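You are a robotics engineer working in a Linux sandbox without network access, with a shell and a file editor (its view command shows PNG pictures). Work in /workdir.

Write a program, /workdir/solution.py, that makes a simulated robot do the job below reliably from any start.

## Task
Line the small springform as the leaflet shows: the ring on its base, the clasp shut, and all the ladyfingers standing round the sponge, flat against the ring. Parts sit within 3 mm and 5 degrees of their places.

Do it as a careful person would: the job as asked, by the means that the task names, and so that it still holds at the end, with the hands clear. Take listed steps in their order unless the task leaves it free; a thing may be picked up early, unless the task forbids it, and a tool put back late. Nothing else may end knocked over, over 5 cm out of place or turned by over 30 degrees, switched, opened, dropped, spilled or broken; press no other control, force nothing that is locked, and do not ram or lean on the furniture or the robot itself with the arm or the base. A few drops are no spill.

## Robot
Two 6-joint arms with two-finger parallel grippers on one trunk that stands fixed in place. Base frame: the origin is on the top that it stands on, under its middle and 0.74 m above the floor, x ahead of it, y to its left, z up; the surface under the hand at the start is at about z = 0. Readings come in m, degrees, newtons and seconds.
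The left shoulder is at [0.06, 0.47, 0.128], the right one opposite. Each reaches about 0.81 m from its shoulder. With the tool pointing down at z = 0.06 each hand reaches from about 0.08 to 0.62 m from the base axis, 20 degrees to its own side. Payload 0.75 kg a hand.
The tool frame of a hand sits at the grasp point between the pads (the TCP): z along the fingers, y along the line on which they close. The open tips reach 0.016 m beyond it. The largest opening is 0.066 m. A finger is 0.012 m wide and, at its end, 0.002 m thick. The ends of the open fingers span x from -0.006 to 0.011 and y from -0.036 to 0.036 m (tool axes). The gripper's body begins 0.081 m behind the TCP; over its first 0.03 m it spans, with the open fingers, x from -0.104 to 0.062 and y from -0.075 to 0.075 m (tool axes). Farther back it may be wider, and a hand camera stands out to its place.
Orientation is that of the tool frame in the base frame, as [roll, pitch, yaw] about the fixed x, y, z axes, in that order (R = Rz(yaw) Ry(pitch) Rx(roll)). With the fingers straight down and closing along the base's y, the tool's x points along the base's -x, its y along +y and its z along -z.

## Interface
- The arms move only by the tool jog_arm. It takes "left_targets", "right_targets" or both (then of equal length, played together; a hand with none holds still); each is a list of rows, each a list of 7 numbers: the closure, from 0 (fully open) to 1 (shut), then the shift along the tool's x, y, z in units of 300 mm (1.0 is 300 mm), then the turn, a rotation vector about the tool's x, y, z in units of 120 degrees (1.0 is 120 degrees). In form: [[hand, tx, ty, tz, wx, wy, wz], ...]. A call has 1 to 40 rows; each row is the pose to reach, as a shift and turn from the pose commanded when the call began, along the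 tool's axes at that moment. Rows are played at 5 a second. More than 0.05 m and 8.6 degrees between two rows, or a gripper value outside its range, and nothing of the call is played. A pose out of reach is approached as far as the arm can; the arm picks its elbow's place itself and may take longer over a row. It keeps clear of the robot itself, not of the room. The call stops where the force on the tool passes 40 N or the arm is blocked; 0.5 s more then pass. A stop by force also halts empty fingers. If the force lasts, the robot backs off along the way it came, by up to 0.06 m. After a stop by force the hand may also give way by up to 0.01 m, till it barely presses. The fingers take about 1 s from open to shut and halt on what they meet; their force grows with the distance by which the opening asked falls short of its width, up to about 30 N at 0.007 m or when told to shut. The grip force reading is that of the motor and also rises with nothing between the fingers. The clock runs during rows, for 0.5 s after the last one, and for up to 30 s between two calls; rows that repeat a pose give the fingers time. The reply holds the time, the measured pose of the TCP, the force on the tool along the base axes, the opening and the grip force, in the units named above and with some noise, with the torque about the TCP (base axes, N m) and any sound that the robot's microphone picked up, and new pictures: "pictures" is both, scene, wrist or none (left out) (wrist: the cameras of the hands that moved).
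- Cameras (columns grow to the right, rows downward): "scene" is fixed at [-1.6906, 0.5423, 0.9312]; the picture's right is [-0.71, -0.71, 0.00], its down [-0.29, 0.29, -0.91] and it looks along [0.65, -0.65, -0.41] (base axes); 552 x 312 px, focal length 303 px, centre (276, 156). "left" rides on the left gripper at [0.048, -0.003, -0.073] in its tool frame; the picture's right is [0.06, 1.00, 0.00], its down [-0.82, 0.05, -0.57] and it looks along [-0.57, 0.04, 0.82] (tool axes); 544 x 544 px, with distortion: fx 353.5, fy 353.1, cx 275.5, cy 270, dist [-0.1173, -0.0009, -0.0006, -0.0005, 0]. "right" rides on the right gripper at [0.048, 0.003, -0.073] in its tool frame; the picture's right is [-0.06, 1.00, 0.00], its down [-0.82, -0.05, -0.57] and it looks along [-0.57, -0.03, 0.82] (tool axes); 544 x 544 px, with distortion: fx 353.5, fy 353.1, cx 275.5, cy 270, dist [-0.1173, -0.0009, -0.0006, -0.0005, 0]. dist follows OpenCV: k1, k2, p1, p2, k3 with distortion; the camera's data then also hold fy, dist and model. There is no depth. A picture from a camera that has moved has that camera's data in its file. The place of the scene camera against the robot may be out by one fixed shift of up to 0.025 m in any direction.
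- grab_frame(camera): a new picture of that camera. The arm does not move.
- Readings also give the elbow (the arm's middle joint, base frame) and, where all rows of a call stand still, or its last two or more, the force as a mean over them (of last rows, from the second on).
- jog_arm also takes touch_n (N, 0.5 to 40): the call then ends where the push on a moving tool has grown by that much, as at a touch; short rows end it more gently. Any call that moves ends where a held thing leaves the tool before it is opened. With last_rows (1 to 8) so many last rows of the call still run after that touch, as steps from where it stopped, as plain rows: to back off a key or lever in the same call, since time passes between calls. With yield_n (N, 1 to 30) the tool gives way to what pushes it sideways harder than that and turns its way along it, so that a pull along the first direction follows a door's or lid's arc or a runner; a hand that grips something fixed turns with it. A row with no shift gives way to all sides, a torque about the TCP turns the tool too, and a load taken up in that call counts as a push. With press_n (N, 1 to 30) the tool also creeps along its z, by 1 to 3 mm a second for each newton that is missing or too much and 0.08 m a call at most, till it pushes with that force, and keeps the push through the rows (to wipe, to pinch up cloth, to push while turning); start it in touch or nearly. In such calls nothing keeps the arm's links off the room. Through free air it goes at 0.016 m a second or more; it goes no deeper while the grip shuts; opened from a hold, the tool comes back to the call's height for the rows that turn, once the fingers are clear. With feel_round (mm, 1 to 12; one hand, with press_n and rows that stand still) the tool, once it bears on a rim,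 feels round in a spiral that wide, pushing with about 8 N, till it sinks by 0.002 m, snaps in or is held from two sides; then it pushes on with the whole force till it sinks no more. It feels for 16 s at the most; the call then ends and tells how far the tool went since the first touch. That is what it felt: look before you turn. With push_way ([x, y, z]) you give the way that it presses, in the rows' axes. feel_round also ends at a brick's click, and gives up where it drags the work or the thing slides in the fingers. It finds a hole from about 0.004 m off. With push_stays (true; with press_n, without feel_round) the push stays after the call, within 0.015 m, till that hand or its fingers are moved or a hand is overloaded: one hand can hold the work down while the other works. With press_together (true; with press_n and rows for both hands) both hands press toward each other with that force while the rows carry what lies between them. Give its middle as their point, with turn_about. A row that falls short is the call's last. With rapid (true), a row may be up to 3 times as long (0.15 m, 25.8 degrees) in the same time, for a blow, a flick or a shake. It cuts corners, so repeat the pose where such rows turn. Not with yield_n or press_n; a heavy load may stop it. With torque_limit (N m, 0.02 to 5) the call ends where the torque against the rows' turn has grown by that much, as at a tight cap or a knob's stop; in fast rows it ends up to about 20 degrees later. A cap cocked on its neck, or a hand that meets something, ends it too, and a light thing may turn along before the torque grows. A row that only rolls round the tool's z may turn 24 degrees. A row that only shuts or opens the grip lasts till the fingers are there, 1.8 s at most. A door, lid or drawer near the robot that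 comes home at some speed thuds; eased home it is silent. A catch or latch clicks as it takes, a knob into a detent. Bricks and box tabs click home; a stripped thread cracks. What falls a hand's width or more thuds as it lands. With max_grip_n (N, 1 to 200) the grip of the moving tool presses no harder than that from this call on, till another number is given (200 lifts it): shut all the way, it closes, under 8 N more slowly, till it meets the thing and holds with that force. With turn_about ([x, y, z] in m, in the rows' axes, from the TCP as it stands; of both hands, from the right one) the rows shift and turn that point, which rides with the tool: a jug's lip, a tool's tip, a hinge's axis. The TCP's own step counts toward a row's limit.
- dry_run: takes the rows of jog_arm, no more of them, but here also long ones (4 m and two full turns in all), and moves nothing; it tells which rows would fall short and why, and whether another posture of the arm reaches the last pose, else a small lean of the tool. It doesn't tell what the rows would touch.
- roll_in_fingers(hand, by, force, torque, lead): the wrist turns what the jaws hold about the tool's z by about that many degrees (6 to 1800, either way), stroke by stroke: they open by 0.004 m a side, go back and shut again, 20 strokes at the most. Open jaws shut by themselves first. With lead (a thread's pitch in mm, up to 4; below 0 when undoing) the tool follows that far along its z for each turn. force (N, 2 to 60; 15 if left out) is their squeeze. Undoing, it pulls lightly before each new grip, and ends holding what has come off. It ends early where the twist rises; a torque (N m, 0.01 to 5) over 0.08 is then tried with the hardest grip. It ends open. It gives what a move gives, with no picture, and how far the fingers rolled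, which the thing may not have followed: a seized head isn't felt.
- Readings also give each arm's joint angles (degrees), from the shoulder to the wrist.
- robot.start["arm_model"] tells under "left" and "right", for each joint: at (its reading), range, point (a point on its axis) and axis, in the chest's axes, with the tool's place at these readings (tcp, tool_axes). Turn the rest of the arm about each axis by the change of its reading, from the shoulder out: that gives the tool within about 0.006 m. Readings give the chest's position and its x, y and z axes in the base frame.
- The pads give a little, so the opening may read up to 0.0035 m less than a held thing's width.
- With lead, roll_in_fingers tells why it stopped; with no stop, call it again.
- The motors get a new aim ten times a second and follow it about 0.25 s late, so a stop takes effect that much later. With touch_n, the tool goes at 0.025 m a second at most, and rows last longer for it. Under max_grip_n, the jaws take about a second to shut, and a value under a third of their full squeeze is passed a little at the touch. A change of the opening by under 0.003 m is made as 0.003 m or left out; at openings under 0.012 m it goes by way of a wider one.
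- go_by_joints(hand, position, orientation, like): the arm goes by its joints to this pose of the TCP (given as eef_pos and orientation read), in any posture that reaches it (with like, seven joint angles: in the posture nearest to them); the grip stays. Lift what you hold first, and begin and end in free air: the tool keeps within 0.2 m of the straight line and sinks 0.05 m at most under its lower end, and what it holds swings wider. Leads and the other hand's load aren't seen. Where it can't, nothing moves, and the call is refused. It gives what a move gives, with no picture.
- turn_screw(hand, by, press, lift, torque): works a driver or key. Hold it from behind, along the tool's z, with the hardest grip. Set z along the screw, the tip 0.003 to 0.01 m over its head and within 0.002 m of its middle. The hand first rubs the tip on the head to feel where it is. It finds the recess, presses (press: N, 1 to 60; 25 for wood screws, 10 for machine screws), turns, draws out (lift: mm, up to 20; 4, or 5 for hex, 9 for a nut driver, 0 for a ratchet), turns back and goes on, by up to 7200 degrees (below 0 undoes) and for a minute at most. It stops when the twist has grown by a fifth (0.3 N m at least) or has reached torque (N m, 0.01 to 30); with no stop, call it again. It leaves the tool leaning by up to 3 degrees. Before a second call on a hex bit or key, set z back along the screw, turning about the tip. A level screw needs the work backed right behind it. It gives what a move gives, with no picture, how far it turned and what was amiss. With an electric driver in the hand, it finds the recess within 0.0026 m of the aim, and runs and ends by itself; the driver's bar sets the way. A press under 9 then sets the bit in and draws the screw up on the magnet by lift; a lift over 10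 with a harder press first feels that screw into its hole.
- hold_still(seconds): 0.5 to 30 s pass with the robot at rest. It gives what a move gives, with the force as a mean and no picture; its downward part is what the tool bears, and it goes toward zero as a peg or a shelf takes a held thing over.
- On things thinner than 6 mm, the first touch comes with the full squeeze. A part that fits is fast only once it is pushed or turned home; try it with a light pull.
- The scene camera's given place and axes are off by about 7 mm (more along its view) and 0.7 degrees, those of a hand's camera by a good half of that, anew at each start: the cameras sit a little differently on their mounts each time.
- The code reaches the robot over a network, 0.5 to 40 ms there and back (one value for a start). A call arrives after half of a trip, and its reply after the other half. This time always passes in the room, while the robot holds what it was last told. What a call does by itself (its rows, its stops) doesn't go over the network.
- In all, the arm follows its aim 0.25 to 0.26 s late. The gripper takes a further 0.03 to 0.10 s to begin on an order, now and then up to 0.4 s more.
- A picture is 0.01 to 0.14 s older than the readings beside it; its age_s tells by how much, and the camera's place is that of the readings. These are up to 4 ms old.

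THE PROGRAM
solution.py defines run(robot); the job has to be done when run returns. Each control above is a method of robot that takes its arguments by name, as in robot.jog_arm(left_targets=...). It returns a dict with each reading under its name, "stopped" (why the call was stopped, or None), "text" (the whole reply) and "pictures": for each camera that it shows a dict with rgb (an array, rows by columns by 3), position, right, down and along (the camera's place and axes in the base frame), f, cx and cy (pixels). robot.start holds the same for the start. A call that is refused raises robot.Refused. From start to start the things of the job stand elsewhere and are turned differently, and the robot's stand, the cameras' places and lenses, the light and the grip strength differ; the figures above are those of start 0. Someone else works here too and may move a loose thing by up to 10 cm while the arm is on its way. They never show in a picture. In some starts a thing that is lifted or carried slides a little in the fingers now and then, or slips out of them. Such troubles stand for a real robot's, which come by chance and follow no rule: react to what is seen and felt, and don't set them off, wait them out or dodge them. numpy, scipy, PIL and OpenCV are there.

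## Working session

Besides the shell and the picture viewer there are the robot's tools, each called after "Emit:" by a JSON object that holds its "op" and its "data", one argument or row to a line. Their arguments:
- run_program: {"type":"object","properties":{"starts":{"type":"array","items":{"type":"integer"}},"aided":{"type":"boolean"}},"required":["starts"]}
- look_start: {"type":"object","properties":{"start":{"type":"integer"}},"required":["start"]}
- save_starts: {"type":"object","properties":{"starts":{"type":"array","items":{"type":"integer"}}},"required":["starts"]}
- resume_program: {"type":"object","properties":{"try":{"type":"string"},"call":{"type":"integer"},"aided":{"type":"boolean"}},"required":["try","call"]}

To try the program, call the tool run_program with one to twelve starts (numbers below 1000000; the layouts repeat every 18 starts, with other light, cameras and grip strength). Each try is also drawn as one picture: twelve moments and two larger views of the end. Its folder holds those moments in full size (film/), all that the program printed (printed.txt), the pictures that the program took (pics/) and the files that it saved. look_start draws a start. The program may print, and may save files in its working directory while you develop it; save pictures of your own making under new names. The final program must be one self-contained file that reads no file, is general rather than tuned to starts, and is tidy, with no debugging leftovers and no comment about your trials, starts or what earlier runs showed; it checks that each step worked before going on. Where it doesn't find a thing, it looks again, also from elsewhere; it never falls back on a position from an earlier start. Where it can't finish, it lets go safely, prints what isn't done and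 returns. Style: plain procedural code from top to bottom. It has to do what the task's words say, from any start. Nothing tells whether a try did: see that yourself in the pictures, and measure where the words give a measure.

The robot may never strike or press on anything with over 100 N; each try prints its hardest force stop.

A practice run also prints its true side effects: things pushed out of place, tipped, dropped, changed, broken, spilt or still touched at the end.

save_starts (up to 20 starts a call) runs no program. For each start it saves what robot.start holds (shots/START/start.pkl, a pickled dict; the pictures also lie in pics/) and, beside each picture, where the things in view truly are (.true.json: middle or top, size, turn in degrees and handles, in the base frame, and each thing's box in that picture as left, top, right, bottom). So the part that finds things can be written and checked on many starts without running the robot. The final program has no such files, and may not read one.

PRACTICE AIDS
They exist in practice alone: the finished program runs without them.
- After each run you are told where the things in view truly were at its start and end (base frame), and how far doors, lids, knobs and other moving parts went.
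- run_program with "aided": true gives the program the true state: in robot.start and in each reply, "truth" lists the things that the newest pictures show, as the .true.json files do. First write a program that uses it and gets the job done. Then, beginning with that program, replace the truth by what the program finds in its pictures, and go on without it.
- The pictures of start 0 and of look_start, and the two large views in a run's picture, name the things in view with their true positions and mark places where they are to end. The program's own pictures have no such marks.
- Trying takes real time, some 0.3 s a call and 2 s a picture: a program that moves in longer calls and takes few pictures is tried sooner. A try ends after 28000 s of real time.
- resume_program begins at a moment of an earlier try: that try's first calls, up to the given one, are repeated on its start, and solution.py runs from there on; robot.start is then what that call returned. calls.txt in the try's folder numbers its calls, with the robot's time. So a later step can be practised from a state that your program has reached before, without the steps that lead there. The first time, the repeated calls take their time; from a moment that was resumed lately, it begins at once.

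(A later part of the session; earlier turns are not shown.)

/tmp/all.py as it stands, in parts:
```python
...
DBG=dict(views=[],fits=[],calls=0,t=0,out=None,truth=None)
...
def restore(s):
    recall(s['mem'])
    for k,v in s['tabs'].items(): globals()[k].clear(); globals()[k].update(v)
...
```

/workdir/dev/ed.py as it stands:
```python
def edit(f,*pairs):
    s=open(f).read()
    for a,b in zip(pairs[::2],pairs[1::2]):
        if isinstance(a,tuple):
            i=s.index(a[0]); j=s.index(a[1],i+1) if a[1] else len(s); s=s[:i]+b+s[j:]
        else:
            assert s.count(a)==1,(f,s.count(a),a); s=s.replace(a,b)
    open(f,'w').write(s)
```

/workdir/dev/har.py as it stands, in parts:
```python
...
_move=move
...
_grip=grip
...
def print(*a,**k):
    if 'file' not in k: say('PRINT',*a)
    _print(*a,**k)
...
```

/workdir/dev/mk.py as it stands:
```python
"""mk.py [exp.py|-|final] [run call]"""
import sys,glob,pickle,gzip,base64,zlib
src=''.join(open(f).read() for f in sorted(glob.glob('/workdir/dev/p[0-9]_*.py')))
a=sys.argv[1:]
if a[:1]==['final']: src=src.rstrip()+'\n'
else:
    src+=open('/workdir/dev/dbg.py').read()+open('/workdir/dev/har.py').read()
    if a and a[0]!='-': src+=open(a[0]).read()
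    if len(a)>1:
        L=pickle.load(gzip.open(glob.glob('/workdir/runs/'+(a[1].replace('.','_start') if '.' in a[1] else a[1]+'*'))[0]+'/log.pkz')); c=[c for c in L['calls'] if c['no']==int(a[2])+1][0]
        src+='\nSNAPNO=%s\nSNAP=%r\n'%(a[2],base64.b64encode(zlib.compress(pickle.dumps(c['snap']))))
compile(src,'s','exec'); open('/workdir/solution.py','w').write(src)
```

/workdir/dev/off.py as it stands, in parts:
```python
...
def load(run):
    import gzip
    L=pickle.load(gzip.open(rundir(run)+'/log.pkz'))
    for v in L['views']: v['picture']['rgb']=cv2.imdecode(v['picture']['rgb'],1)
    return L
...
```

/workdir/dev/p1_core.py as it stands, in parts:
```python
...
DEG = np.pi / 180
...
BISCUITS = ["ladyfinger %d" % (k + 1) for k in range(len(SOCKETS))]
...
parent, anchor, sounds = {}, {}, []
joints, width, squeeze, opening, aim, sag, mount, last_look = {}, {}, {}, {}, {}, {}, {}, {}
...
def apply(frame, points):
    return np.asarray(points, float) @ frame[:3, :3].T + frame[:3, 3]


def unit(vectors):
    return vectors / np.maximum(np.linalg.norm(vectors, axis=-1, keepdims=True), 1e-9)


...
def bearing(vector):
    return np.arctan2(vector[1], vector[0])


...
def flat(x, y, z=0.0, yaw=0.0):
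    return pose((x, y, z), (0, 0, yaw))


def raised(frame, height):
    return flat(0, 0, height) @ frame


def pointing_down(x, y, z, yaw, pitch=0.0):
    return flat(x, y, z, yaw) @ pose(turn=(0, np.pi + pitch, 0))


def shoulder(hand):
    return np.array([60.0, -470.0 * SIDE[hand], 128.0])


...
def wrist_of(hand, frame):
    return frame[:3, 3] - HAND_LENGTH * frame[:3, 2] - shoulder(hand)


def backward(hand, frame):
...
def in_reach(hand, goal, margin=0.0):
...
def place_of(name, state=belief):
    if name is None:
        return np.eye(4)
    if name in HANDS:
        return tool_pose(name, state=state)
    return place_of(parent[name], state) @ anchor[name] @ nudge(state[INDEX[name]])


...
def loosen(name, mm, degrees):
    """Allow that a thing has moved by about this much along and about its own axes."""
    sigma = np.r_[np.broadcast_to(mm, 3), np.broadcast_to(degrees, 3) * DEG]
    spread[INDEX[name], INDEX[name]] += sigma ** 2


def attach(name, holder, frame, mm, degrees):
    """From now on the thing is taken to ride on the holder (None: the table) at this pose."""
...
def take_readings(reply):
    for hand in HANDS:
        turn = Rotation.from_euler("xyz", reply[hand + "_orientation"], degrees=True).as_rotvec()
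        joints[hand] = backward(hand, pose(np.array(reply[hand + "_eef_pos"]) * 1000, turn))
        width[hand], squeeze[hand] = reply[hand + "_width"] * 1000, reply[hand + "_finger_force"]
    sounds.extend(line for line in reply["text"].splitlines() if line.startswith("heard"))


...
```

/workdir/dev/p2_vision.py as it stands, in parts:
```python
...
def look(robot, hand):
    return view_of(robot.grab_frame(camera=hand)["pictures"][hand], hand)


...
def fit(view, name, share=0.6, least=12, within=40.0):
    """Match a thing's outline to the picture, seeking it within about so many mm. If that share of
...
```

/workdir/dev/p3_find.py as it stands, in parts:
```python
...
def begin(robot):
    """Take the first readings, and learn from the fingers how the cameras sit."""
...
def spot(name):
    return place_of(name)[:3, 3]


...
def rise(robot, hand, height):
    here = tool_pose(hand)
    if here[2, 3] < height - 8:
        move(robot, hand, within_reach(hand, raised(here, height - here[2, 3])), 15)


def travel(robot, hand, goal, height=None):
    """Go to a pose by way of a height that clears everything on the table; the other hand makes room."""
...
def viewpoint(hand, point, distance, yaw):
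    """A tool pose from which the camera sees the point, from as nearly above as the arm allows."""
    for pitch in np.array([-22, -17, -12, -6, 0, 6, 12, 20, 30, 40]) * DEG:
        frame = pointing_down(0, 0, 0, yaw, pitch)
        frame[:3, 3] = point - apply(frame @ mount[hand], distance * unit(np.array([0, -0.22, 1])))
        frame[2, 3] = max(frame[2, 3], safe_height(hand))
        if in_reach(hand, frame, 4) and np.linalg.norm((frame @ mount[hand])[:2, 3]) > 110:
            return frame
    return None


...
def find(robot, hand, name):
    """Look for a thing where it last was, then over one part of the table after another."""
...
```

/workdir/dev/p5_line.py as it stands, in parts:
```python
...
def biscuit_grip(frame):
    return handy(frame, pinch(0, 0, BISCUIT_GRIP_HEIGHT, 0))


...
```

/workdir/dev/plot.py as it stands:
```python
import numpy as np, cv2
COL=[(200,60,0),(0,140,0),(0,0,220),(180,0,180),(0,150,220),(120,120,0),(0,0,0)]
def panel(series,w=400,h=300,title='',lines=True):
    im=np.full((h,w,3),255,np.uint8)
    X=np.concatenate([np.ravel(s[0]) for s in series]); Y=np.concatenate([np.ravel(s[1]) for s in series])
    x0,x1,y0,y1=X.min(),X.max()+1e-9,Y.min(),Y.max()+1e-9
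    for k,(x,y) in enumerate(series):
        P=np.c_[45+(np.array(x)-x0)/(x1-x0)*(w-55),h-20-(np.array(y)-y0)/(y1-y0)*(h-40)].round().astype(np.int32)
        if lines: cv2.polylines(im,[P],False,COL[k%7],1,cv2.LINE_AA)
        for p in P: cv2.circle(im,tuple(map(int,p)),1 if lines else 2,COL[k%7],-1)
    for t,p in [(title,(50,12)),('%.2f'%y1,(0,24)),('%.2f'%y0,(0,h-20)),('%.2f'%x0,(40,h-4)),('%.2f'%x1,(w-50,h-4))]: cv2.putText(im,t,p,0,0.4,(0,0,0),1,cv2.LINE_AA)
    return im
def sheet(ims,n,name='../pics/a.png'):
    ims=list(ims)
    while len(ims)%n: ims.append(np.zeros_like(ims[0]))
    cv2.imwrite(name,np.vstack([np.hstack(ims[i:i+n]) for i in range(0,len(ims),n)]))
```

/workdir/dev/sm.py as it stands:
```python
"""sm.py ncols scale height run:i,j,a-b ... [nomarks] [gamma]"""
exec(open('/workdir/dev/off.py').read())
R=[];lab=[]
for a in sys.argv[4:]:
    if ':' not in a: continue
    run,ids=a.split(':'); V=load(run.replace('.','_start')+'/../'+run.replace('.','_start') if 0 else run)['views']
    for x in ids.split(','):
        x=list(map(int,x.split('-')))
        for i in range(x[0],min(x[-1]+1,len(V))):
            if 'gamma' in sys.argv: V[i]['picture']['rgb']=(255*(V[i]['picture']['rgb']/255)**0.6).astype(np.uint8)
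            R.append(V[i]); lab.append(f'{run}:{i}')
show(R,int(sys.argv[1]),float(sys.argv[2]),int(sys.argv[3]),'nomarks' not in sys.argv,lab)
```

```bash
cd /workdir/dev; cat > gr.py <<'E'
import glob,sys,collections,numpy as np
for d in sorted(glob.glob('/workdir/runs/%s*/grips.txt'%sys.argv[1])):
    R=[eval(l) for l in open(d)]; H=collections.defaultdict(list)
    for k,res,bad,bad2 in R: H[k].append((res,bad,bad2))
    print(d.split('/')[-2])
    for k in H:
        print('  ',k,*['%.1f:%.0f%s%s'%(r[0][2],r[-1][1],'' if abs(r[-1][0]-r[-2][2])<0.5 else '(%.1f>%.1f)'%(r[-2][2],r[-1][0]),'!!' if b else '!' if b2 else '') for r,b,b2 in sorted(H[k],key=lambda x:x[0][0][2])])
        for r,b,b2 in H[k]:
            if b2: print('      BROKE',r)
E
python3 gr.py 025
```

```text
025_start13
   A 10.9:8 10.9:9 10.9:8 10.9:8 10.9:8 10.9:9 10.9:9 10.9:9 10.9:9 10.9:9 10.9:8 10.9:9 10.9:9 10.9:9 10.9:9 10.9:9 10.9:9 11.2:11(10.5>9.1) 11.2:7 11.2:14 11.2:14(10.9>9.1) 11.2:16
   B 10.9:14 11.2:5 11.2:14 11.2:15 11.2:4 11.2:15 11.2:13 11.2:14 11.2:5 11.2:6 11.2:16 11.2:14 11.2:5 11.2:5 11.2:5 11.2:15 11.2:15 11.2:13 11.2:5 11.2:15 11.2:6 11.2:14
   C 10.9:6 10.9:14 10.9:15 10.9:13 10.9:14 10.9:14 10.9:14 10.9:14 10.9:15 10.9:13 11.2:13 11.2:12 11.2:13 11.5:13 11.5:13 11.5:12 11.5:14 11.5:14 11.5:14 11.5:13 11.5:14 11.5:13
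   D 10.9:15 10.9:16 10.9:14 10.9:17 10.9:6 10.9:15 10.9:15 10.9:14 10.9:15 10.9:15 10.9:15 11.2:15 11.2:16 11.2:16 11.2:15 11.2:15 11.2:13 11.2:5 11.2:14 11.2:6 11.2:15 11.2:6
   E 10.9:16 10.9:18 10.9:15 10.9:17 10.9:18 10.9:16 10.9:16 10.9:16 10.9:15 10.9:16 10.9:14 10.9:15 10.9:15 10.9:15 10.9:18 10.9:16 10.9:17 11.2:18 11.2:16 11.2:17 11.5:17 11.5:7
   F 10.9:13 10.9:14 10.9:13 10.9:14 10.9:14 10.9:14 10.9:15 10.9:13 10.9:14 10.9:14 10.9:13 10.9:14 10.9:16 10.9:15 10.9:14 10.9:13 10.9:15 10.9:12 10.9:16 10.9:14 11.2:15 11.2:17
025_start15
   A 10.8:11 10.8:12 10.8:11 10.8:11 11.0:10 11.0:11 11.0:11 11.0:11 11.0:11 11.0:10 11.0:11 11.0:11 11.0:12 11.0:11 11.0:10 11.0:10 11.0:11 11.0:11 11.0:11 11.0:15 11.0:11 11.2:10
   B 11.0:6 11.0:18 11.0:18 11.2:1!! 11.2:17 11.2:19 11.2:6 11.2:6 11.2:7 11.2:6 11.2:18 11.2:6 11.2:5 11.2:16 11.2:5 11.2:18 11.2:6 11.2:18 11.2:18 11.2:18 11.2:6 11.3:6
      BROKE [(11.3, 200, 11.2, 0.1, 0.9), (8.0, 200, 7.4, 1.5, 1.2), (7.6, 1.2)]
   C 10.8:18 10.8:18 11.0:14 11.0:18 11.0:14(13.9>9.0) 11.0:1(10.8>12.2) 11.0:18 11.0:0(13.9>10.3) 11.0:18(10.8>8.8) 11.0:0(13.9>10.3) 11.3:5 11.3:4(14.2>9.4) 11.3:1(14.0>10.3) 11.3:6(14.2>9.4) 11.3:5 11.3:15(13.9>9.2) 11.3:17 11.3:17 11.3:5 11.5:6(13.1>9.2) 11.5:5 11.5:6
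   D 10.8:20 11.0:18 11.0:7 11.0:18 11.0:8 11.0:5 11.0:19 11.0:18 11.0:7 11.2:5 11.2:6 11.2:19 11.2:6 11.2:18 11.2:19 11.3:18 11.3:18 11.3:18 11.3:19 11.3:18 11.3:19 11.5:5
   E 10.8:19 10.8:20 10.8:21 10.8:19 10.8:20 10.8:19 11.0:18 11.0:20 11.0:19 11.0:19 11.0:20 11.0:21 11.0:19 11.2:18 11.2:18 11.2:19 11.3:8 11.3:21 11.3:21 11.3:21 11.3:20 11.7:19
   F 10.8:17 10.8:18 10.8:20 10.8:21 10.8:18 10.8:18 10.8:18 10.8:18 10.8:18 10.8:19 11.0:20 11.0:17 11.0:18 11.0:16 11.0:17 11.0:18 11.0:17 11.0:17 11.0:17 11.0:17 11.2:16 11.2:18
025_start2
   A 10.8:11 10.8:11 10.8:11 10.8:11 10.8:11 10.8:11 10.8:10 10.8:12 10.8:11 10.8:11 10.8:11 10.8:12 11.0:10 11.0:10 11.0:11 11.0:10 11.0:7 11.2:8 11.2:9 11.2:9 11.2:9 11.2:10
   B 11.0:6 11.0:19 11.0:5 11.0:7 11.0:19 11.0:6 11.0:7 11.0:7 11.0:7 11.0:5 11.0:5 11.0:18 11.0:18 11.0:18 11.2:19 11.2:5 11.2:7 11.2:18 11.2:6 11.2:8 11.2:7 11.2:17
   C 10.8:18 10.8:17 10.8:7 10.8:16(14.0>9.0) 10.8:18 10.8:19 10.8:18(10.4>8.8) 10.8:18 11.2:16 11.2:0 11.2:17 11.2:1 11.2:17 11.2:17 11.2:6 11.2:0 11.2:18(10.6>8.8) 11.2:6 11.4:16 11.4:8(14.4>9.6) 11.4:17 11.6:16
   D 10.8:6 10.8:8 10.8:8 10.8:5 10.8:6 10.8:5 10.8:20 10.8:20 10.8:9 10.8:6 10.8:5 10.8:5 10.8:6 10.8:18 11.0:8 11.2:6 11.2:18 11.2:19 11.2:7 11.4:18 11.4:18 11.6:17
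   E 10.8:20 10.8:19 10.8:21 10.8:21 10.8:0!! 10.8:20 10.8:19 10.8:19 11.2:9 11.2:18 11.2:8 11.2:8 11.2:8 11.2:8 11.2:9 11.2:18 11.2:8 11.2:8 11.2:9 11.4:8 11.4:8 11.4:6
      BROKE [(11.3, 200, 10.8, 0.0, 0.9), (6.9, 200, 7.6, 0.1, 1.4), (7.6, 0.0)]
   F 10.8:18 10.8:21 10.8:16 10.8:17 10.8:21 10.8:16 10.8:16 10.8:18 10.8:17 11.0:18 11.2:6 11.2:17 11.2:16 11.2:15 11.2:16 11.2:9 11.2:9 11.2:15 11.2:8 11.2:18(13.2>8.8) 11.2:15 11.6:7
025_start8
   A 10.9:11 10.9:11 10.9:11 10.9:11 10.9:11 10.9:11 10.9:11 10.9:11 10.9:11 10.9:11 10.9:11 10.9:11 10.9:10 10.9:11 10.9:10 10.9:11 10.9:11 10.9:11 11.1:0!! 11.1:0!! 11.2:9 11.2:8
      BROKE [(11.3, 200, 11.1, 0.1, 1.0), (7.6, 8, 7.1, 0.1, 1.6), (7.1, 0.1)]
      BROKE [(11.3, 200, 11.1, 0.1, 1.0), (7.6, 8, 7.1, 0.1, 1.2), (7.1, 0.4)]
   B 11.1:19 11.1:7 11.1:18 11.1:4 11.1:6 11.1:5 11.1:18 11.1:7 11.1:20 11.1:5 11.1:18 11.1:19 11.1:7 11.1:7 11.1:8 11.1:18 11.1:19 11.1:18 11.1:7 11.1:4 11.1:20 11.2:5
   C 10.9:2(13.3>9.9) 10.9:18 10.9:13(10.9>9.5) 10.9:19 10.9:18(10.9>8.8) 10.9:18 10.9:18 10.9:16(13.3>8.8) 10.9:18(10.2>8.8) 10.9:19 11.2:17 11.2:17 11.2:0(14.1>10.4) 11.2:0 11.2:6(14.3>9.4) 11.2:0 11.2:17(14.3>8.8) 11.4:16(11.4>8.8) 11.4:5 11.4:17(11.1>8.8) 11.4:18(10.9>8.8) 11.4:0(11.4>12.1)
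   D 10.9:6 10.9:18 10.9:6 10.9:5 10.9:6 10.9:5 10.9:5 10.9:5 10.9:6 10.9:6 10.9:5 10.9:19 10.9:18 10.9:18 10.9:5 11.1:5 11.2:18 11.2:6 11.2:6 11.4:4 11.4:17 11.4:18
   E 10.9:21 10.9:20 10.9:21 10.9:21 10.9:21 10.9:20 10.9:20 11.2:9 11.2:9 11.2:8 11.2:9 11.2:8 11.2:9 11.2:8 11.2:8 11.2:8 11.2:8 11.2:8 11.2:8 11.4:9 11.4:8 11.4:8
   F 10.9:17 10.9:18 10.9:17 10.9:18 10.9:17 10.9:21 10.9:18 11.1:1!! 11.2:17 11.2:20(10.5>8.8) 11.2:17 11.2:19(13.3>8.8) 11.2:6 11.2:19(9.7>8.8) 11.2:19 11.2:16 11.2:16 11.2:18 11.2:15 11.2:18 11.2:18(10.0>8.8) 11.2:19(9.4>8.8)
      BROKE [(11.3, 200, 11.1, 0.0, 0.9), (7.2, 15, 6.3, 0.1, 1.4), (6.3, 0.8)]
025_start9
   A 10.9:8 10.9:9 10.9:9 10.9:9 10.9:9 10.9:9 10.9:9 10.9:9 10.9:8 10.9:9 10.9:8 10.9:9 10.9:9 10.9:8 10.9:9 10.9:10 11.2:11 11.2:5 11.2:6 11.2:5 11.2:14 11.6:8
   B 10.9:16 11.2:14 11.2:15 11.2:5 11.2:14 11.2:14 11.2:5 11.2:6 11.2:5 11.2:14 11.2:15 11.2:15 11.2:5 11.2:15 11.2:5 11.2:5 11.2:15 11.2:5 11.2:15 11.6:14 11.6:14 11.6:6
   C 10.9:16 10.9:13 10.9:16 10.9:12 10.9:13 10.9:14 10.9:13 10.9:14 10.9:14 10.9:14 11.2:14 11.2:12 11.2:12 11.2:15 11.2:4(12.5>9.2) 11.6:15(13.2>8.9) 11.6:12 11.6:14 11.6:13 11.6:4 11.6:14 11.6:12
   D 10.9:6 10.9:15 10.9:13 10.9:16 10.9:16 10.9:16 10.9:15 10.9:17 10.9:15 10.9:17 10.9:17 10.9:15 10.9:15 10.9:17 11.2:6 11.2:14 11.2:14 11.2:15 11.2:16 11.2:16 11.6:15 11.6:4
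   E 10.9:16 10.9:15 10.9:17 10.9:16 10.9:16 10.9:16 10.9:17 10.9:15 10.9:16 10.9:16 10.9:16 10.9:16 10.9:15 10.9:16 10.9:15 10.9:16 11.2:16 11.2:15 11.2:16 11.2:16 11.6:16 11.6:16
   F 10.9:14 10.9:14 10.9:13 10.9:15 10.9:15 10.9:16 10.9:13 10.9:14 10.9:13 10.9:15 10.9:12 10.9:14 10.9:15 10.9:14 10.9:16 10.9:14 10.9:16 10.9:16 10.9:16 10.9:15 11.2:16 11.2:15
```

```bash
cd /workdir/dev; head -24 ../runs/025_start14/say.txt | cut -c1-170; python3 sm.py 3 0.9 544 025.14:2-4
```

```text
[c0 v0 t0]   fit left fingers OK n84 q1.00 chi2 d6.3 (-0.0 0.0 -0.0 | 0.0 0.0 0.0) left
[c0 v1 t0]   fit right fingers OK n84 q1.00 chi3 d9.1 (0.0 -0.0 -0.0 | -0.0 -0.0 -0.0) right
[c1 v1 t2] move right [ 221.1 -241.8  163.4] yaw 2 err [-1.6 -0.3  3.6] [ 0.7 -0.1 -0.1] F [2.4, 2.8, 2.8] w 65.9
[c2 v2 t2]   fit rack FAIL n273 q0.38 chi8 d0.0 (456.0 -180.0 0.0 yaw -156.0 lean 0.0) 
[c2 v2 t2]   fit rack FAIL n315 q0.24 chi3 d0.0 (442.0 -246.0 0.0 yaw -165.0 lean 0.0) 
[c2 v2 t2]   fit rack FAIL n286 q0.33 chi5 d0.0 (472.0 -174.0 0.0 yaw -156.0 lean 0.0) 
[c3 v2 t9] move left [290. 440. 230.] yaw 0 err [1.6 2.8 6. ] [-0.1 -0.7 -0.1] F [5.3, -1.7, 2.7] w 65.9
[c4 v2 t12] move right [189.8 -48.7 174.9] yaw -13 err [-1.2  0.2 -9.1] [-1.2  0.4  0.1] F [-0.5, -10.9, -3.0] w 65.9
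[c5 v3 t12]   fit rack FAIL n293 q0.22 chi1 d0.0 (398.0 -138.0 0.0 yaw -162.0 lean 0.0) 
[c5 v3 t12]   fit rack FAIL n364 q0.17 chi6 d0.0 (308.0 -60.0 0.0 yaw -72.0 lean 0.0) 
[c5 v3 t12]   fit rack FAIL n279 q0.26 chi2 d0.0 (316.0 -168.0 0.0 yaw -159.0 lean 0.0) 
[c6 v3 t18] move right [ 212.4 -439.5  163.4] yaw 10 err [-0.8 -3.2  4.4] [-0.1 -1.2  0.2] F [2.2, 2.9, 2.3] w 65.9
[c7 v4 t18]   fit rack FAIL n363 q0.12 chi1 d0.0 (334.0 -448.0 0.0 yaw -150.0 lean 0.0) 
[c7 v4 t18]   fit rack FAIL n372 q0.18 chi2 d0.0 (334.0 -430.0 0.0 yaw -135.0 lean 0.0) 
[c7 v4 t18]   fit rack FAIL n275 q0.20 chi15 d0.0 (446.0 -358.0 0.0 yaw -150.0 lean 0.0) 
[c7 v4 t18] Traceback (most recent call last):
  File "solution.py", line 1338, in run
    globals().get('experiment',_run)(spy)
    ~~~~~~~~~~~~~~~~~~~~~~~~~~~~~~~~^^^^^
  File "solution.py", line 1355, in experiment
    begin(robot); find(robot,'right','rack')
                  ~~~~^^^^^^^^^^^^^^^^^^^^^^
  File "solution.py", line 841, in find
    raise Trouble("the %s was not found" % name)
```

View /workdir/pics/a.png

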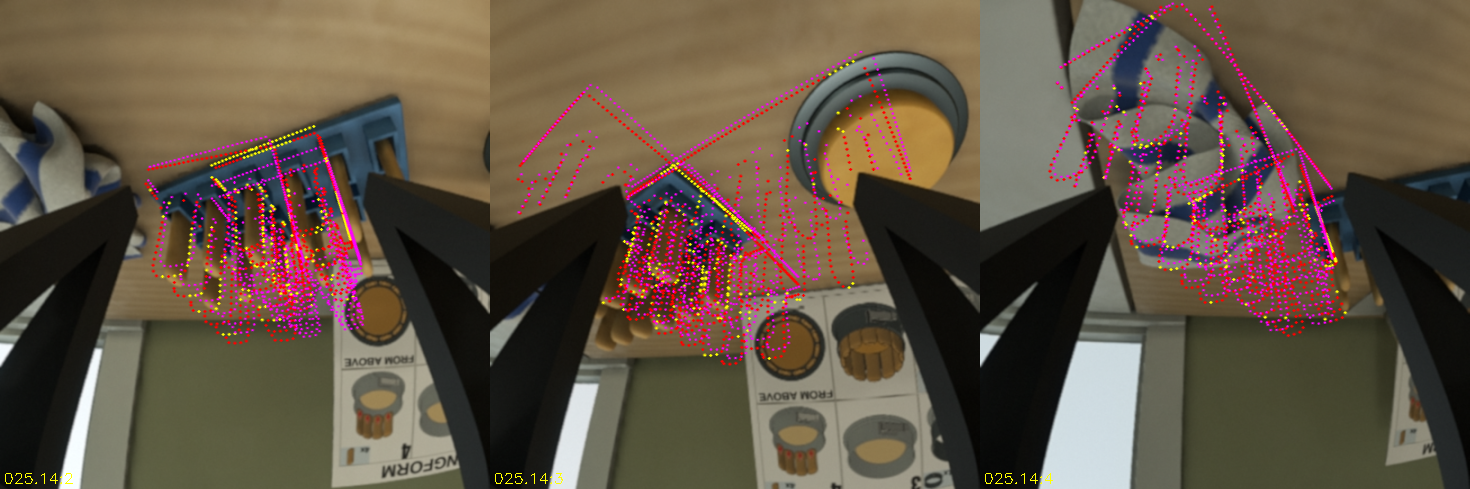

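```bash
cd /workdir/dev; cat > t10.py <<'E'
exec(open('/workdir/dev/off.py').read())
L=load('025.14'); r=L['views'][2]; restore(r['snap'])
hand='right'; point=np.array([360,-240,0.])
for turn in (0,-35,35):
  yaw=bearing(point-shoulder(hand))+turn*DEG
  for pitch in np.array([-22, -12, 0, 12, 20]) * DEG:
    frame = pointing_down(0, 0, 0, yaw, pitch)
    frame[:3, 3] = point - apply(frame @ mount[hand], 300 * unit(np.array([0, -0.22, 1])))
    print(turn,round(pitch/DEG),frame[:3,3].round(),(frame@mount[hand])[:3,3].round(),in_reach(hand,frame,4),(backward(hand,frame)/DEG).round(),np.linalg.norm(wrist_of(hand,frame)).round())
E
python3 t10.py
```

```text
0 -22 [ 247. -321.  163.] [ 189. -363.  214.] True [ 39. -36. 137.  -1.  57.   2.] 275.0
0 -12 [ 271. -303.  185.] [ 221. -338.  247.] True [ 39. -24. 123.  -0.  69.   1.] 340.0
0 0 [ 304. -278.  204.] [ 265. -305.  277.] True [ 38.  -9. 105.  -0.  84.   1.] 415.0
0 12 [ 339. -251.  213.] [ 312. -268.  295.] True [ 38.   7.  85.   0. 100.   1.] 485.0
0 20 [ 362. -233.  214.] [ 345. -243.  300.] True [ 38.  19.  70.   0. 112.   1.] 529.0
-35 -22 [ 221. -242.  163.] [ 149. -243.  214.] True [ 69. -20. 126. -22.  67.  74.] 327.0
-35 -12 [ 252. -240.  185.] [ 190. -241.  247.] True [ 57. -15. 116. -10.  73.  57.] 372.0
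-35 0 [ 292. -239.  204.] [ 245. -238.  277.] True [ 45.  -6. 101.  -0.  84.  42.] 428.0
-35 12 [ 336. -237.  213.] [ 305. -236.  295.] True [36.  7. 85.  7. 98. 34.] 485.0
-35 20 [ 366. -236.  214.] [ 346. -234.  300.] True [ 32.  17.  73.  10. 108.  32.] 521.0
35 -22 [ 314. -371.  163.] [ 290. -439.  214.] True [  7. -22. 127.  22.  67. -73.] 321.0
35 -12 [ 323. -342.  185.] [ 303. -400.  247.] True [ 19. -17. 117.  10.  73. -55.] 367.0
35 0 [ 336. -303.  204.] [ 319. -348.  277.] True [ 31.  -7. 102.   0.  84. -41.] 424.0
35 12 [ 349. -261.  213.] [ 337. -291.  295.] True [ 39.   6.  86.  -7.  98. -33.] 481.0
35 20 [ 358. -233.  214.] [ 350. -251.  300.] True [ 44.  16.  74. -10. 108. -31.] 518.0
```

```bash
cd /workdir/dev; grep -n -A8 "^def viewpoint(\|^def pointing_down" old/*.py old/b/*.py | grep -v '"""' | cut -c1-170 | head -50; python3 sm.py 4 0.7 420 024.8:32-35,47,48 024.12:4,200
```

```text
old/p1_core.py:121:def pointing_down(x, y, z, yaw, pitch=0.0):
old/p1_core.py-122-    return flat(x, y, z, yaw) @ pose(turn=(0, np.pi + pitch, 0))
old/p1_core.py-123-
old/p1_core.py-124-
old/p1_core.py-125-def shoulder(hand):
old/p1_core.py-126-    return np.array([60.0, -470.0 * SIDE[hand], 128.0])
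old/p1_core.py-127-
old/p1_core.py-128-
old/p1_core.py-129-def forward(hand, q):
--
old/p3_find.py:59:def viewpoint(hand, point, distance, yaw=None):
old/p3_find.py-61-    outward = bearing(point - shoulder(hand))
old/p3_find.py-62-    for pitch in np.array([-17, -12, -6, 0, 6, 12, 20, 30, 40]) * DEG:
old/p3_find.py-63-        for turn in (outward if yaw is None else yaw, outward):
old/p3_find.py-64-            frame = pointing_down(0, 0, 0, turn, pitch)
old/p3_find.py-65-            frame[:3, 3] = point - apply(frame @ mount[hand], distance * unit(np.array([0, -0.33, 1])))
old/p3_find.py-66-            if in_reach(hand, frame, 4):
old/p3_find.py-67-                return frame
--
old/b/p1_core.py:121:def pointing_down(x, y, z, yaw, pitch=0.0):
old/b/p1_core.py-122-    return flat(x, y, z, yaw) @ pose(turn=(0, np.pi + pitch, 0))
old/b/p1_core.py-123-
old/b/p1_core.py-124-
old/b/p1_core.py-125-def shoulder(hand):
old/b/p1_core.py-126-    return np.array([60.0, -470.0 * SIDE[hand], 128.0])
old/b/p1_core.py-127-
old/b/p1_core.py-128-
old/b/p1_core.py-129-def forward(hand, q):
--
old/b/p3_find.py:59:def viewpoint(hand, point, distance, yaw=None):
old/b/p3_find.py-61-    outward = bearing(point - shoulder(hand))
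old/b/p3_find.py-62-    for pitch in np.array([-17, -12, -6, 0, 6, 12, 20, 30, 40]) * DEG:
old/b/p3_find.py-63-        for turn in (outward if yaw is None else yaw, outward):
old/b/p3_find.py-64-            frame = pointing_down(0, 0, 0, turn, pitch)
old/b/p3_find.py-65-            frame[:3, 3] = point - apply(frame @ mount[hand], distance * unit(np.array([0, -0.33, 1])))
old/b/p3_find.py-66-            if in_reach(hand, frame, 4):
old/b/p3_find.py-67-                return frame
```

View /workdir/pics/a.png

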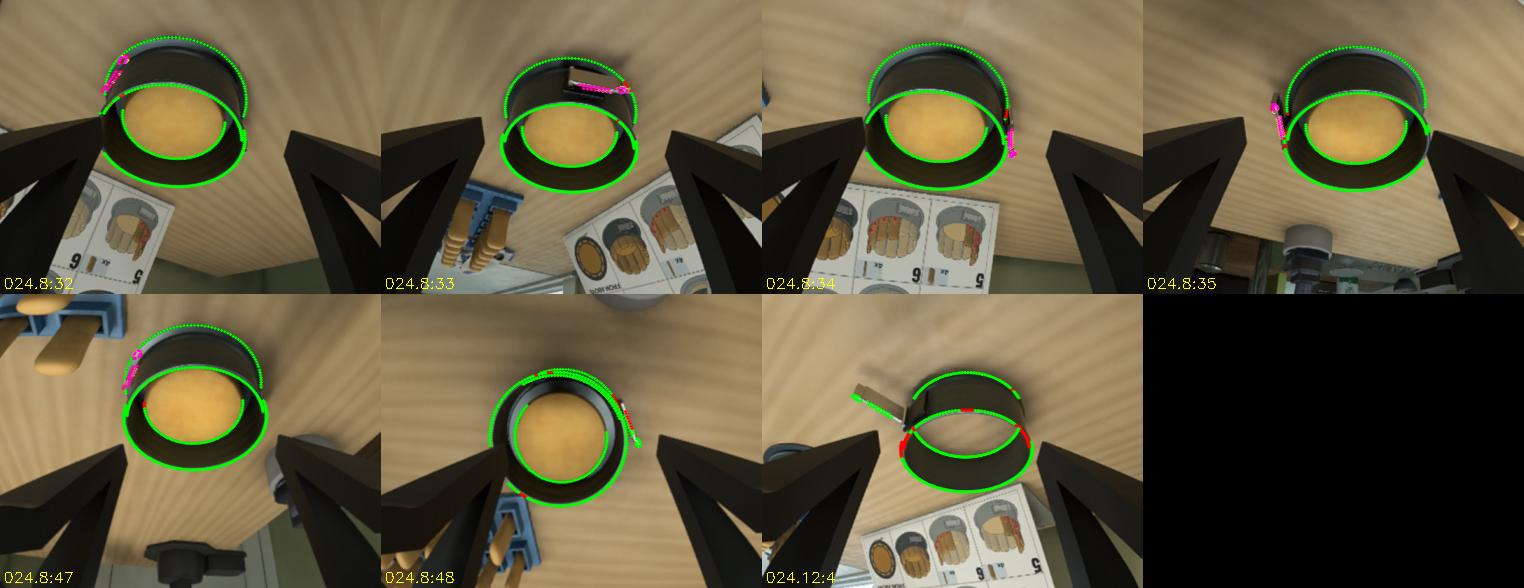

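```bash
cd /workdir/dev; python3 - <<'E'
from ed import edit
edit('p3_find.py','np.array([-22, -17, -12, -6, 0, 6, 12, 20, 30, 40])','np.array([18, 12, 6, 0, -6, -12, -20, -30, -40])')
E
cat > x9.py <<'E'

def experiment(robot):
    begin(robot); find(robot,'right','rack')
    left=list(BISCUITS); rng=np.random.default_rng(int(abs(spot('rack')[0])*100)); out=open('grips.txt','w')
    def g(gap,f,rows=1):
        t=DBG['t']
        try: _grip(robot,'right',gap,f,rows)
        except Trouble: pass
        return (round(float(gap),2),f,round(width['right'],2),squeeze['right'],round(DBG['t']-t,2))
    def goto(name):
        opening['right']=26; loosen('rack',(3,3,0),(0,0,2))
        travel(robot, "right", raised(biscuit_grip(place_of(name)), 45))
        for height in (22, 0):
            view = look(robot, "right"); fit(view, "rack",0.45); fit(view, name)
            opening['right']=26 if height else 20
            _move(robot, "right", raised(biscuit_grip(place_of(name)), height), 8)
    name=left.pop(0); fresh=True
    for n in range(200):
        if fresh or n%25==0: goto(name); fresh=False
        sounds.clear(); w0=round(width['right'],2)
        res=[g(rng.uniform(10.45,11.5),200)]
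        F=int(rng.choice([5,7,8,8,9])); ask=0 if rng.random()<0.25 else rng.uniform(6.3,8.7)
        res.append(g(ask,F))
        take_readings(robot.hold_still(seconds=0.7)); res.append((round(width['right'],2),squeeze['right']))
        bad=bool(sounds); g(19.5+rng.random(),8 if n%2 else 200)
        out.write(repr((w0,res,bad,bool(sounds)))+'\n'); out.flush()
        if sounds:
            attach(name,None,flat(0,0,-200),1,1)
            if not left: break
            name=left.pop(0); fresh=True
    rise(robot,'right',135); travel(robot,'right',pointing_down(150,-700,230,-1.5)); look(robot,'right')
E
python3 mk.py x9.py
```

```text
(no output)
```

Emit:
{"op": "run_program", "data": {
  "starts": [8,9,14,13],
  "aided": true
}}

```text
start 8: the program ran to its end; ended at 328 s after 309 calls; force stops 0; side effects: ladyfinger broken; ladyfinger broken; ladyfinger broken; ladyfinger broken; ladyfinger broken; ladyfinger broken; picture: runs/026_start8/film.png
truly, at the start (base frame, m): small pan base middle [0.317, 0.089, 0.015], turned -138.0 degrees; small pan ring middle [0.27, 0.395, 0.026], turned -74.0 degrees; ladyfinger middle [0.362, -0.295, 0.052], turned -172.0 degrees; ladyfinger middle [0.357, -0.259, 0.052], turned -172.0 degrees; ladyfinger middle [0.352, -0.224, 0.052], turned -172.0 degrees; ladyfinger middle [0.346, -0.188, 0.052], turned -172.0 degrees; ladyfinger middle [0.341, -0.153, 0.052], turned -172.0 degrees; ladyfinger middle [0.336, -0.117, 0.052], turned -172.0 degrees; ladyfinger middle [0.307, -0.303, 0.052], turned -172.0 degrees; ladyfinger middle [0.301, -0.268, 0.052], turned -172.0 degrees; ladyfinger middle [0.296, -0.232, 0.052], turned -172.0 degrees; ladyfinger middle [0.291, -0.196, 0.052], turned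 -172.0 degrees; ladyfinger middle [0.286, -0.161, 0.052], turned -172.0 degrees; ladyfinger middle [0.28, -0.125, 0.052], turned -172.0 degrees; striped tea towel middle [0.37, -0.43, 0.023], its own corners [[0.37, -0.462, 0.001], [0.48, -0.37, 0.009], [0.367, -0.375, 0.039], [0.214, -0.519, 0.001]], 21% lying open; springform leaflet middle [0.582, 0.024, 0.133], turned -84.0 degrees
truly, at the end (base frame, m): small pan base middle [0.317, 0.089, 0.015], turned -138.0 degrees; small pan ring middle [0.27, 0.395, 0.026], turned -74.0 degrees; ladyfinger middle [0.346, -0.189, 0.052], turned -171.0 degrees; ladyfinger middle [0.342, -0.153, 0.052], turned -171.0 degrees; ladyfinger middle [0.336, -0.117, 0.052], turned -172.0 degrees; ladyfinger middle [-11.0, 22.3, -60.7], turned -171.0 degrees; ladyfinger middle [-11.0, 23.3, -60.7], turned -171.0 degrees; ladyfinger middle [-11.0, 24.3, -60.7], turned -172.0 degrees; striped tea towel middle [0.37, -0.43, 0.023], its own corners [[0.37, -0.462, 0.001], [0.48, -0.37, 0.009], [0.367, -0.375, 0.039], [0.214, -0.519, 0.001]], 21% lying open

start 9: the program ran to its end; ended at 710 s after 679 calls; force stops 0; side effects: ladyfinger broken; ladyfinger broken; ladyfinger broken; ladyfinger broken; ladyfinger broken; ladyfinger broken; picture: runs/026_start9/film.png
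truly, at the start (base frame, m): small pan base middle [0.328, 0.117, 0.015], turned -159.0 degrees; small pan ring middle [0.269, 0.321, 0.026], turned -42.0 degrees; ladyfinger middle [0.364, -0.302, 0.052], turned -168.0 degrees; ladyfinger middle [0.356, -0.267, 0.052], turned -168.0 degrees; ladyfinger middle [0.349, -0.232, 0.052], turned -168.0 degrees; ladyfinger middle [0.341, -0.197, 0.052], turned -168.0 degrees; ladyfinger middle [0.334, -0.161, 0.052], turned -168.0 degrees; ladyfinger middle [0.326, -0.126, 0.052], turned -168.0 degrees; ladyfinger middle [0.309, -0.314, 0.052], turned -168.0 degrees; ladyfinger middle [0.302, -0.279, 0.052], turned -168.0 degrees; ladyfinger middle [0.294, -0.243, 0.052], turned -168.0 degrees; ladyfinger middle [0.287, -0.208, 0.052], turned -168.0 degrees; ladyfinger middle [0.279, -0.173, 0.052], turned -168.0 degrees; ladyfinger middle [0.271, -0.138, 0.052], turned -168.0 degrees; springform leaflet middle [0.568, 0.085, 0.133], turned -88.0 degrees; small pan clasp middle [0.217, 0.242, 0.028], turned to 90.0 degrees (shut 0.0, open 90.0)
truly, at the end (base frame, m): small pan base middle [0.328, 0.117, 0.015], turned -159.0 degrees; small pan ring middle [0.269, 0.321, 0.026], turned -42.0 degrees; ladyfinger middle [0.348, -0.232, 0.052], turned -167.0 degrees; ladyfinger middle [0.342, -0.197, 0.052], turned -167.0 degrees; ladyfinger middle [0.334, -0.162, 0.052], turned -169.0 degrees; ladyfinger middle [0.326, -0.126, 0.052], turned -167.0 degrees; ladyfinger middle [-11.009, 22.295, -60.7], turned -168.0 degrees; ladyfinger middle [-11.009, 23.297, -60.7], turned -168.0 degrees; ladyfinger middle [-11.01, 24.296, -60.7], turned -168.0 degrees; small pan clasp middle [0.217, 0.242, 0.028], turned to 90.0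 degrees (shut 0.0, open 90.0); striped tea towel middle [0.37, -0.43, 0.023], its own corners [[0.37, -0.462, 0.001], [0.48, -0.37, 0.009], [0.367, -0.375, 0.039], [0.214, -0.519, 0.001]], 21% lying open
truly, parts that move: small pan clasp turns from 0 (shut) to 90 (open) degrees: 90 at the start, 90 to 90 on the way, 90 at the end

start 14: the program ran to its end; ended at 933 s after 853 calls; force stops 0; side effects: ladyfinger broken; picture: runs/026_start14/film.png
truly, at the start (base frame, m): small pan base middle [0.291, 0.027, 0.015], turned 145.0 degrees; small pan ring middle [0.223, 0.345, 0.026], turned -74.0 degrees; ladyfinger middle [0.437, -0.281, 0.052], turned -154.0 degrees; ladyfinger middle [0.421, -0.248, 0.052], turned -154.0 degrees; ladyfinger middle [0.406, -0.216, 0.052], turned -154.0 degrees; ladyfinger middle [0.39, -0.184, 0.052], turned -154.0 degrees; ladyfinger middle [0.374, -0.151, 0.052], turned -154.0 degrees; ladyfinger middle [0.358, -0.119, 0.052], turned -154.0 degrees; ladyfinger middle [0.387, -0.305, 0.052], turned -154.0 degrees; ladyfinger middle [0.371, -0.273, 0.052], turned -154.0 degrees; ladyfinger middle [0.355, -0.241, 0.052], turned -154.0 degrees; ladyfinger middle [0.339, -0.208, 0.052], turned -154.0 degrees; ladyfinger middle [0.324, -0.176, 0.052], turned -154.0 degrees; ladyfinger middle [0.308, -0.144, 0.052], turned -154.0 degrees; springform leaflet middle [0.597, 0.074, 0.133], turned -90.0 degrees; biscuit rack middle [0.373, -0.212, 0.015], turned -64.0 degrees
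truly, at the end (base frame, m): small pan base middle [0.291, 0.027, 0.015], turned 145.0 degrees; small pan ring middle [0.223, 0.345, 0.026], turned -74.0 degrees; ladyfinger middle [0.437, -0.281, 0.052], turned -154.0 degrees; ladyfinger middle [0.421, -0.248, 0.052], turned -154.0 degrees; ladyfinger middle [0.406, -0.216, 0.052], turned -154.0 degrees; ladyfinger middle [0.39, -0.184, 0.052], turned -154.0 degrees; ladyfinger middle [0.374, -0.151, 0.052], turned -154.0 degrees; ladyfinger middle [0.358, -0.119, 0.052], turned -154.0 degrees; ladyfinger middle [0.387, -0.305, 0.052], turned -154.0 degrees; ladyfinger middle [0.371, -0.273, 0.052], turned -154.0 degrees; ladyfinger middle [0.355, -0.241, 0.052], turned -154.0 degrees; ladyfinger middle [0.339, -0.208, 0.052], turned -154.0 degrees; ladyfinger middle [0.324, -0.176, 0.052], turned -154.0 degrees; ladyfinger middle [-10.996, 24.296, -60.7], turned -153.0 degrees; small pan clasp middle [0.137, 0.306, 0.028], turned to 90.0 degrees (shut 0.0, open 90.0); striped tea towel middle [0.37, -0.43, 0.023], its own corners [[0.37, -0.462, 0.001], [0.48, -0.37, 0.009], [0.367, -0.375, 0.039], [0.214, -0.519, 0.001]], 21% lying open
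truly, parts that move: small pan clasp turns from 0 (shut) to 90 (open) degrees: 90 at the start, 90 to 90 on the way, 90 at the end

start 13: the program ran to its end; ended at 867 s after 839 calls; force stops 0; side effects: ladyfinger broken; ladyfinger broken; ladyfinger broken; ladyfinger broken; ladyfinger broken; ladyfinger broken; picture: runs/026_start13/film.png
truly, at the start (base frame, m): small pan base middle [0.287, 0.147, 0.015], turned -97.0 degrees; small pan ring middle [0.331, 0.391, 0.026], turned -114.0 degrees; ladyfinger middle [0.309, -0.295, 0.052], turned 174.0 degrees; ladyfinger middle [0.313, -0.259, 0.052], turned 174.0 degrees; ladyfinger middle [0.317, -0.223, 0.052], turned 174.0 degrees; ladyfinger middle [0.321, -0.187, 0.052], turned 174.0 degrees; ladyfinger middle [0.325, -0.152, 0.052], turned 174.0 degrees; ladyfinger middle [0.329, -0.116, 0.052], turned 174.0 degrees; ladyfinger middle [0.254, -0.289, 0.052], turned 174.0 degrees; ladyfinger middle [0.258, -0.253, 0.052], turned 174.0 degrees; ladyfinger middle [0.262, -0.217, 0.052], turned 174.0 degrees; ladyfinger middle [0.266, -0.181, 0.052], turned 174.0 degrees; ladyfinger middle [0.27, -0.145, 0.052], turned 174.0 degrees; ladyfinger middle [0.273, -0.11, 0.052], turned 174.0 degrees; springform leaflet middle [0.538, 0.035, 0.133], turned -106.0 degrees; biscuit rack middle [0.291, -0.202, 0.015], turned -96.0 degrees
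truly, at the end (base frame, m): small pan base middle [0.287, 0.147, 0.015], turned -97.0 degrees; small pan ring middle [0.331, 0.391, 0.026], turned -114.0 degrees; ladyfinger middle [0.308, -0.296, 0.052], turned 173.0 degrees; ladyfinger middle [0.314, -0.26, 0.052], turned 173.0 degrees; ladyfinger middle [0.318, -0.225, 0.052], turned 174.0 degrees; ladyfinger middle [0.32, -0.189, 0.052], turned 174.0 degrees; ladyfinger middle [0.324, -0.153, 0.052], turned 173.0 degrees; ladyfinger middle [0.328, -0.117, 0.052], turned 173.0 degrees; ladyfinger middle [0.253, -0.29, 0.052], turned 174.0 degrees; ladyfinger middle [0.258, -0.254, 0.052], turned 174.0 degrees; ladyfinger middle [0.262, -0.218, 0.052], turned 174.0 degrees; ladyfinger middle [-11.009, 23.295, -60.7], turned 172.0 degrees; ladyfinger middle [-11.009, 24.296, -60.7], turned 174.0 degrees; striped tea towel middle [0.37, -0.43, 0.023], its own corners [[0.37, -0.462, 0.001], [0.48, -0.37, 0.009], [0.367, -0.375, 0.039], [0.214, -0.519, 0.001]], 21% lying open
```

```bash
cd /workdir/dev; cat > gr2.py <<'E'
import glob,sys,collections,numpy as np
A=[]
for d in sorted(glob.glob('/workdir/runs/%s*/grips.txt'%sys.argv[1])):
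    R=[eval(l) for l in open(d)]; print(d.split('/')[-2],len(R))
    for i,(w0,r,b,b2) in enumerate(R):
        if b2: print('   BROKE',i,w0,r,b)
        A.append((int(d.split('start')[1].split('/')[0]),w0,*r[0],*r[1],*r[2],b2))
A=np.array(A,float); np.save('/tmp/A.npy',A)
E
python3 gr2.py 026; grep -h "heard" ../runs/026_start8/say.txt | head -14 | cut -c1-150
```

```text
026_start13 180
   BROKE 4 20.3 [(11.39, 200, 11.2, 0.1, 0.9), (8.63, 9, 3.2, 14.2, 1.4), (8.8, 0.0)] True
   BROKE 37 19.9 [(10.61, 200, 10.9, 0.1, 0.9), (8.6, 8, 10.1, 0.8, 1.4), (9.5, 0.1)] True
   BROKE 44 20.3 [(10.91, 200, 11.2, 0.0, 0.9), (0.0, 5, 3.2, 5.2, 1.8), (3.2, 5.6)] True
   BROKE 59 19.9 [(11.0, 200, 11.2, 0.1, 0.9), (6.98, 5, 9.5, 5.6, 1.4), (9.5, 5.3)] True
   BROKE 67 19.2 [(10.85, 200, 11.2, 0.0, 0.9), (0.0, 5, 9.1, 6.7, 1.1), (9.5, 6.2)] True
   BROKE 78 20.3 [(11.34, 200, 11.2, 0.0, 0.9), (0.0, 5, 9.5, 5.3, 1.4), (9.5, 5.9)] True
   BROKE 81 19.9 [(10.58, 200, 10.9, 0.1, 0.9), (7.86, 5, 9.5, 6.1, 1.2), (9.5, 6.1)] True
   BROKE 132 20.3 [(11.13, 200, 11.2, 0.0, 0.9), (8.65, 5, 9.1, 22.8, 0.7), (8.8, 17.5)] True
   BROKE 155 20.3 [(11.34, 200, 11.2, 0.1, 0.9), (8.67, 5, 8.8, 27.4, 1.2), (8.8, 26.7)] True
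   BROKE 160 20.3 [(11.4, 200, 11.2, 0.1, 0.9), (0.0, 5, 9.5, 5.7, 1.4), (9.5, 5.8)] True
   BROKE 167 20.3 [(10.85, 200, 11.2, 0.0, 0.9), (0.0, 5, 9.5, 5.5, 1.5), (9.5, 5.5)] True
   BROKE 179 20.3 [(11.39, 200, 11.2, 0.1, 1.0), (8.35, 5, 8.8, 26.9, 1.2), (9.5, 3.7)] True
026_start14 200
026_start8 55
   BROKE 5 20.1 [(11.31, 200, 11.1, 0.0, 1.0), (0.0, 7, 6.1, 26.5, 1.4), (6.1, 26.2)] True
   BROKE 6 20.2 [(10.75, 200, 11.2, 0.1, 1.0), (8.64, 5, 8.2, 0.1, 1.0), (8.2, 0.1)] True
   BROKE 11 20.1 [(10.86, 200, 11.1, 0.0, 0.9), (7.89, 8, 7.1, 0.1, 1.3), (7.1, 0.3)] True
   BROKE 19 20.1 [(10.9, 200, 11.1, 0.0, 1.0), (8.18, 7, 8.8, 28.6, 0.7), (9.4, 3.9)] True
   BROKE 35 20.1 [(10.67, 200, 11.1, 0.1, 0.9), (0.0, 5, 9.2, 6.7, 1.4), (9.2, 6.8)] True
   BROKE 42 20.2 [(11.11, 200, 11.2, 0.0, 0.9), (6.96, 5, 8.8, 7.0, 1.1), (9.2, 7.4)] True
   BROKE 44 19.9 [(11.21, 200, 10.9, 0.1, 0.9), (0.0, 7, 9.2, 7.3, 1.4), (9.2, 7.3)] True
   BROKE 47 20.1 [(10.54, 200, 10.0, 0.0, 0.9), (7.01, 9, 8.8, 18.0, 1.3), (8.8, 17.4)] True
   BROKE 48 20.1 [(11.09, 200, 11.1, 0.1, 0.9), (7.98, 8, 9.2, 7.0, 1.3), (9.2, 7.2)] True
   BROKE 51 20.2 [(10.97, 200, 11.2, 0.0, 0.9), (7.82, 7, 8.8, 28.0, 0.7), (9.4, 6.5)] True
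   BROKE 53 20.1 [(10.7, 200, 11.1, 0.0, 0.9), (7.66, 9, 8.8, 28.2, 0.7), (9.2, 7.1)] True
   BROKE 54 20.2 [(11.18, 200, 11.2, 0.1, 0.9), (8.06, 9, 8.8, 27.8, 1.8), (9.4, 5.3)] True
026_start9 143
   BROKE 3 20.1 [(11.01, 200, 11.2, 0.2, 1.0), (7.52, 5, 7.3, 0.3, 1.0), (7.3, 0.8)] True
   BROKE 8 20.1 [(11.37, 200, 11.2, 0.0, 0.7), (8.63, 7, 10.9, 0.0, 1.4), (8.9, 14.6)] False
   BROKE 10 20.1 [(11.45, 200, 11.2, 0.0, 1.0), (7.05, 5, 7.3, 0.0, 1.2), (7.3, 0.0)] True
   BROKE 30 20.1 [(11.25, 200, 11.2, 0.1, 0.9), (8.61, 5, 8.9, 2.5, 1.2), (8.6, 26.9)] True
   BROKE 40 20.1 [(11.27, 200, 11.2, 0.1, 0.9), (7.65, 5, 8.9, 22.6, 0.7), (9.2, 5.7)] True
   BROKE 62 20.1 [(11.13, 200, 11.2, 0.0, 0.9), (0.0, 5, 9.2, 6.3, 1.5), (9.2, 6.0)] True
   BROKE 68 19.1 [(11.23, 200, 11.2, 0.0, 0.9), (0.0, 5, 9.2, 5.5, 1.5), (9.2, 5.7)] True
   BROKE 84 20.5 [(11.37, 200, 11.2, 0.0, 1.0), (7.88, 5, 9.2, 5.7, 1.2), (9.2, 6.3)] True
   BROKE 101 20.1 [(11.14, 200, 11.2, 0.0, 0.9), (8.64, 5, 8.6, 26.9, 1.2), (8.6, 27.0)] True
   BROKE 118 20.1 [(10.64, 200, 10.9, 0.0, 0.9), (0.0, 5, 9.2, 6.3, 1.5), (9.2, 5.0)] True
   BROKE 139 20.1 [(10.94, 200, 11.2, 0.1, 1.1), (7.29, 5, 9.2, 5.4, 1.3), (9.2, 5.3)] True
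   BROKE 142 20.1 [(11.14, 200, 11.2, 0.0, 0.9), (8.65, 9, 10.6, 0.1, 1.3), (8.6, 27.3)] True
[c30 v4 t37] !! None ['heard: crash']
[c40 v6 t47] !! stopped in row 1 (right hand): the held thing left the tool; the commanded pose is now the measured one ['heard: crash', 'stopped in r
[c66 v8 t74] !! stopped in row 1 (right hand): the held thing left the tool; the commanded pose is now the measured one ['heard: crash', 'stopped in r
[c104 v10 t112] !! None ['heard: crash']
[c180 v14 t190] !! None ['heard: crash']
[c214 v16 t225] !! None ['heard: crash']
[c228 v18 t241] !! None ['heard: crash']
[c246 v20 t259] !! None ['heard: crash']
[c256 v22 t270] !! None ['heard: crash']
[c280 v26 t295] !! None ['heard: crash']
[c294 v28 t309] !! None ['heard: crash']
[c304 v30 t320] !! None ['heard: crash']
```

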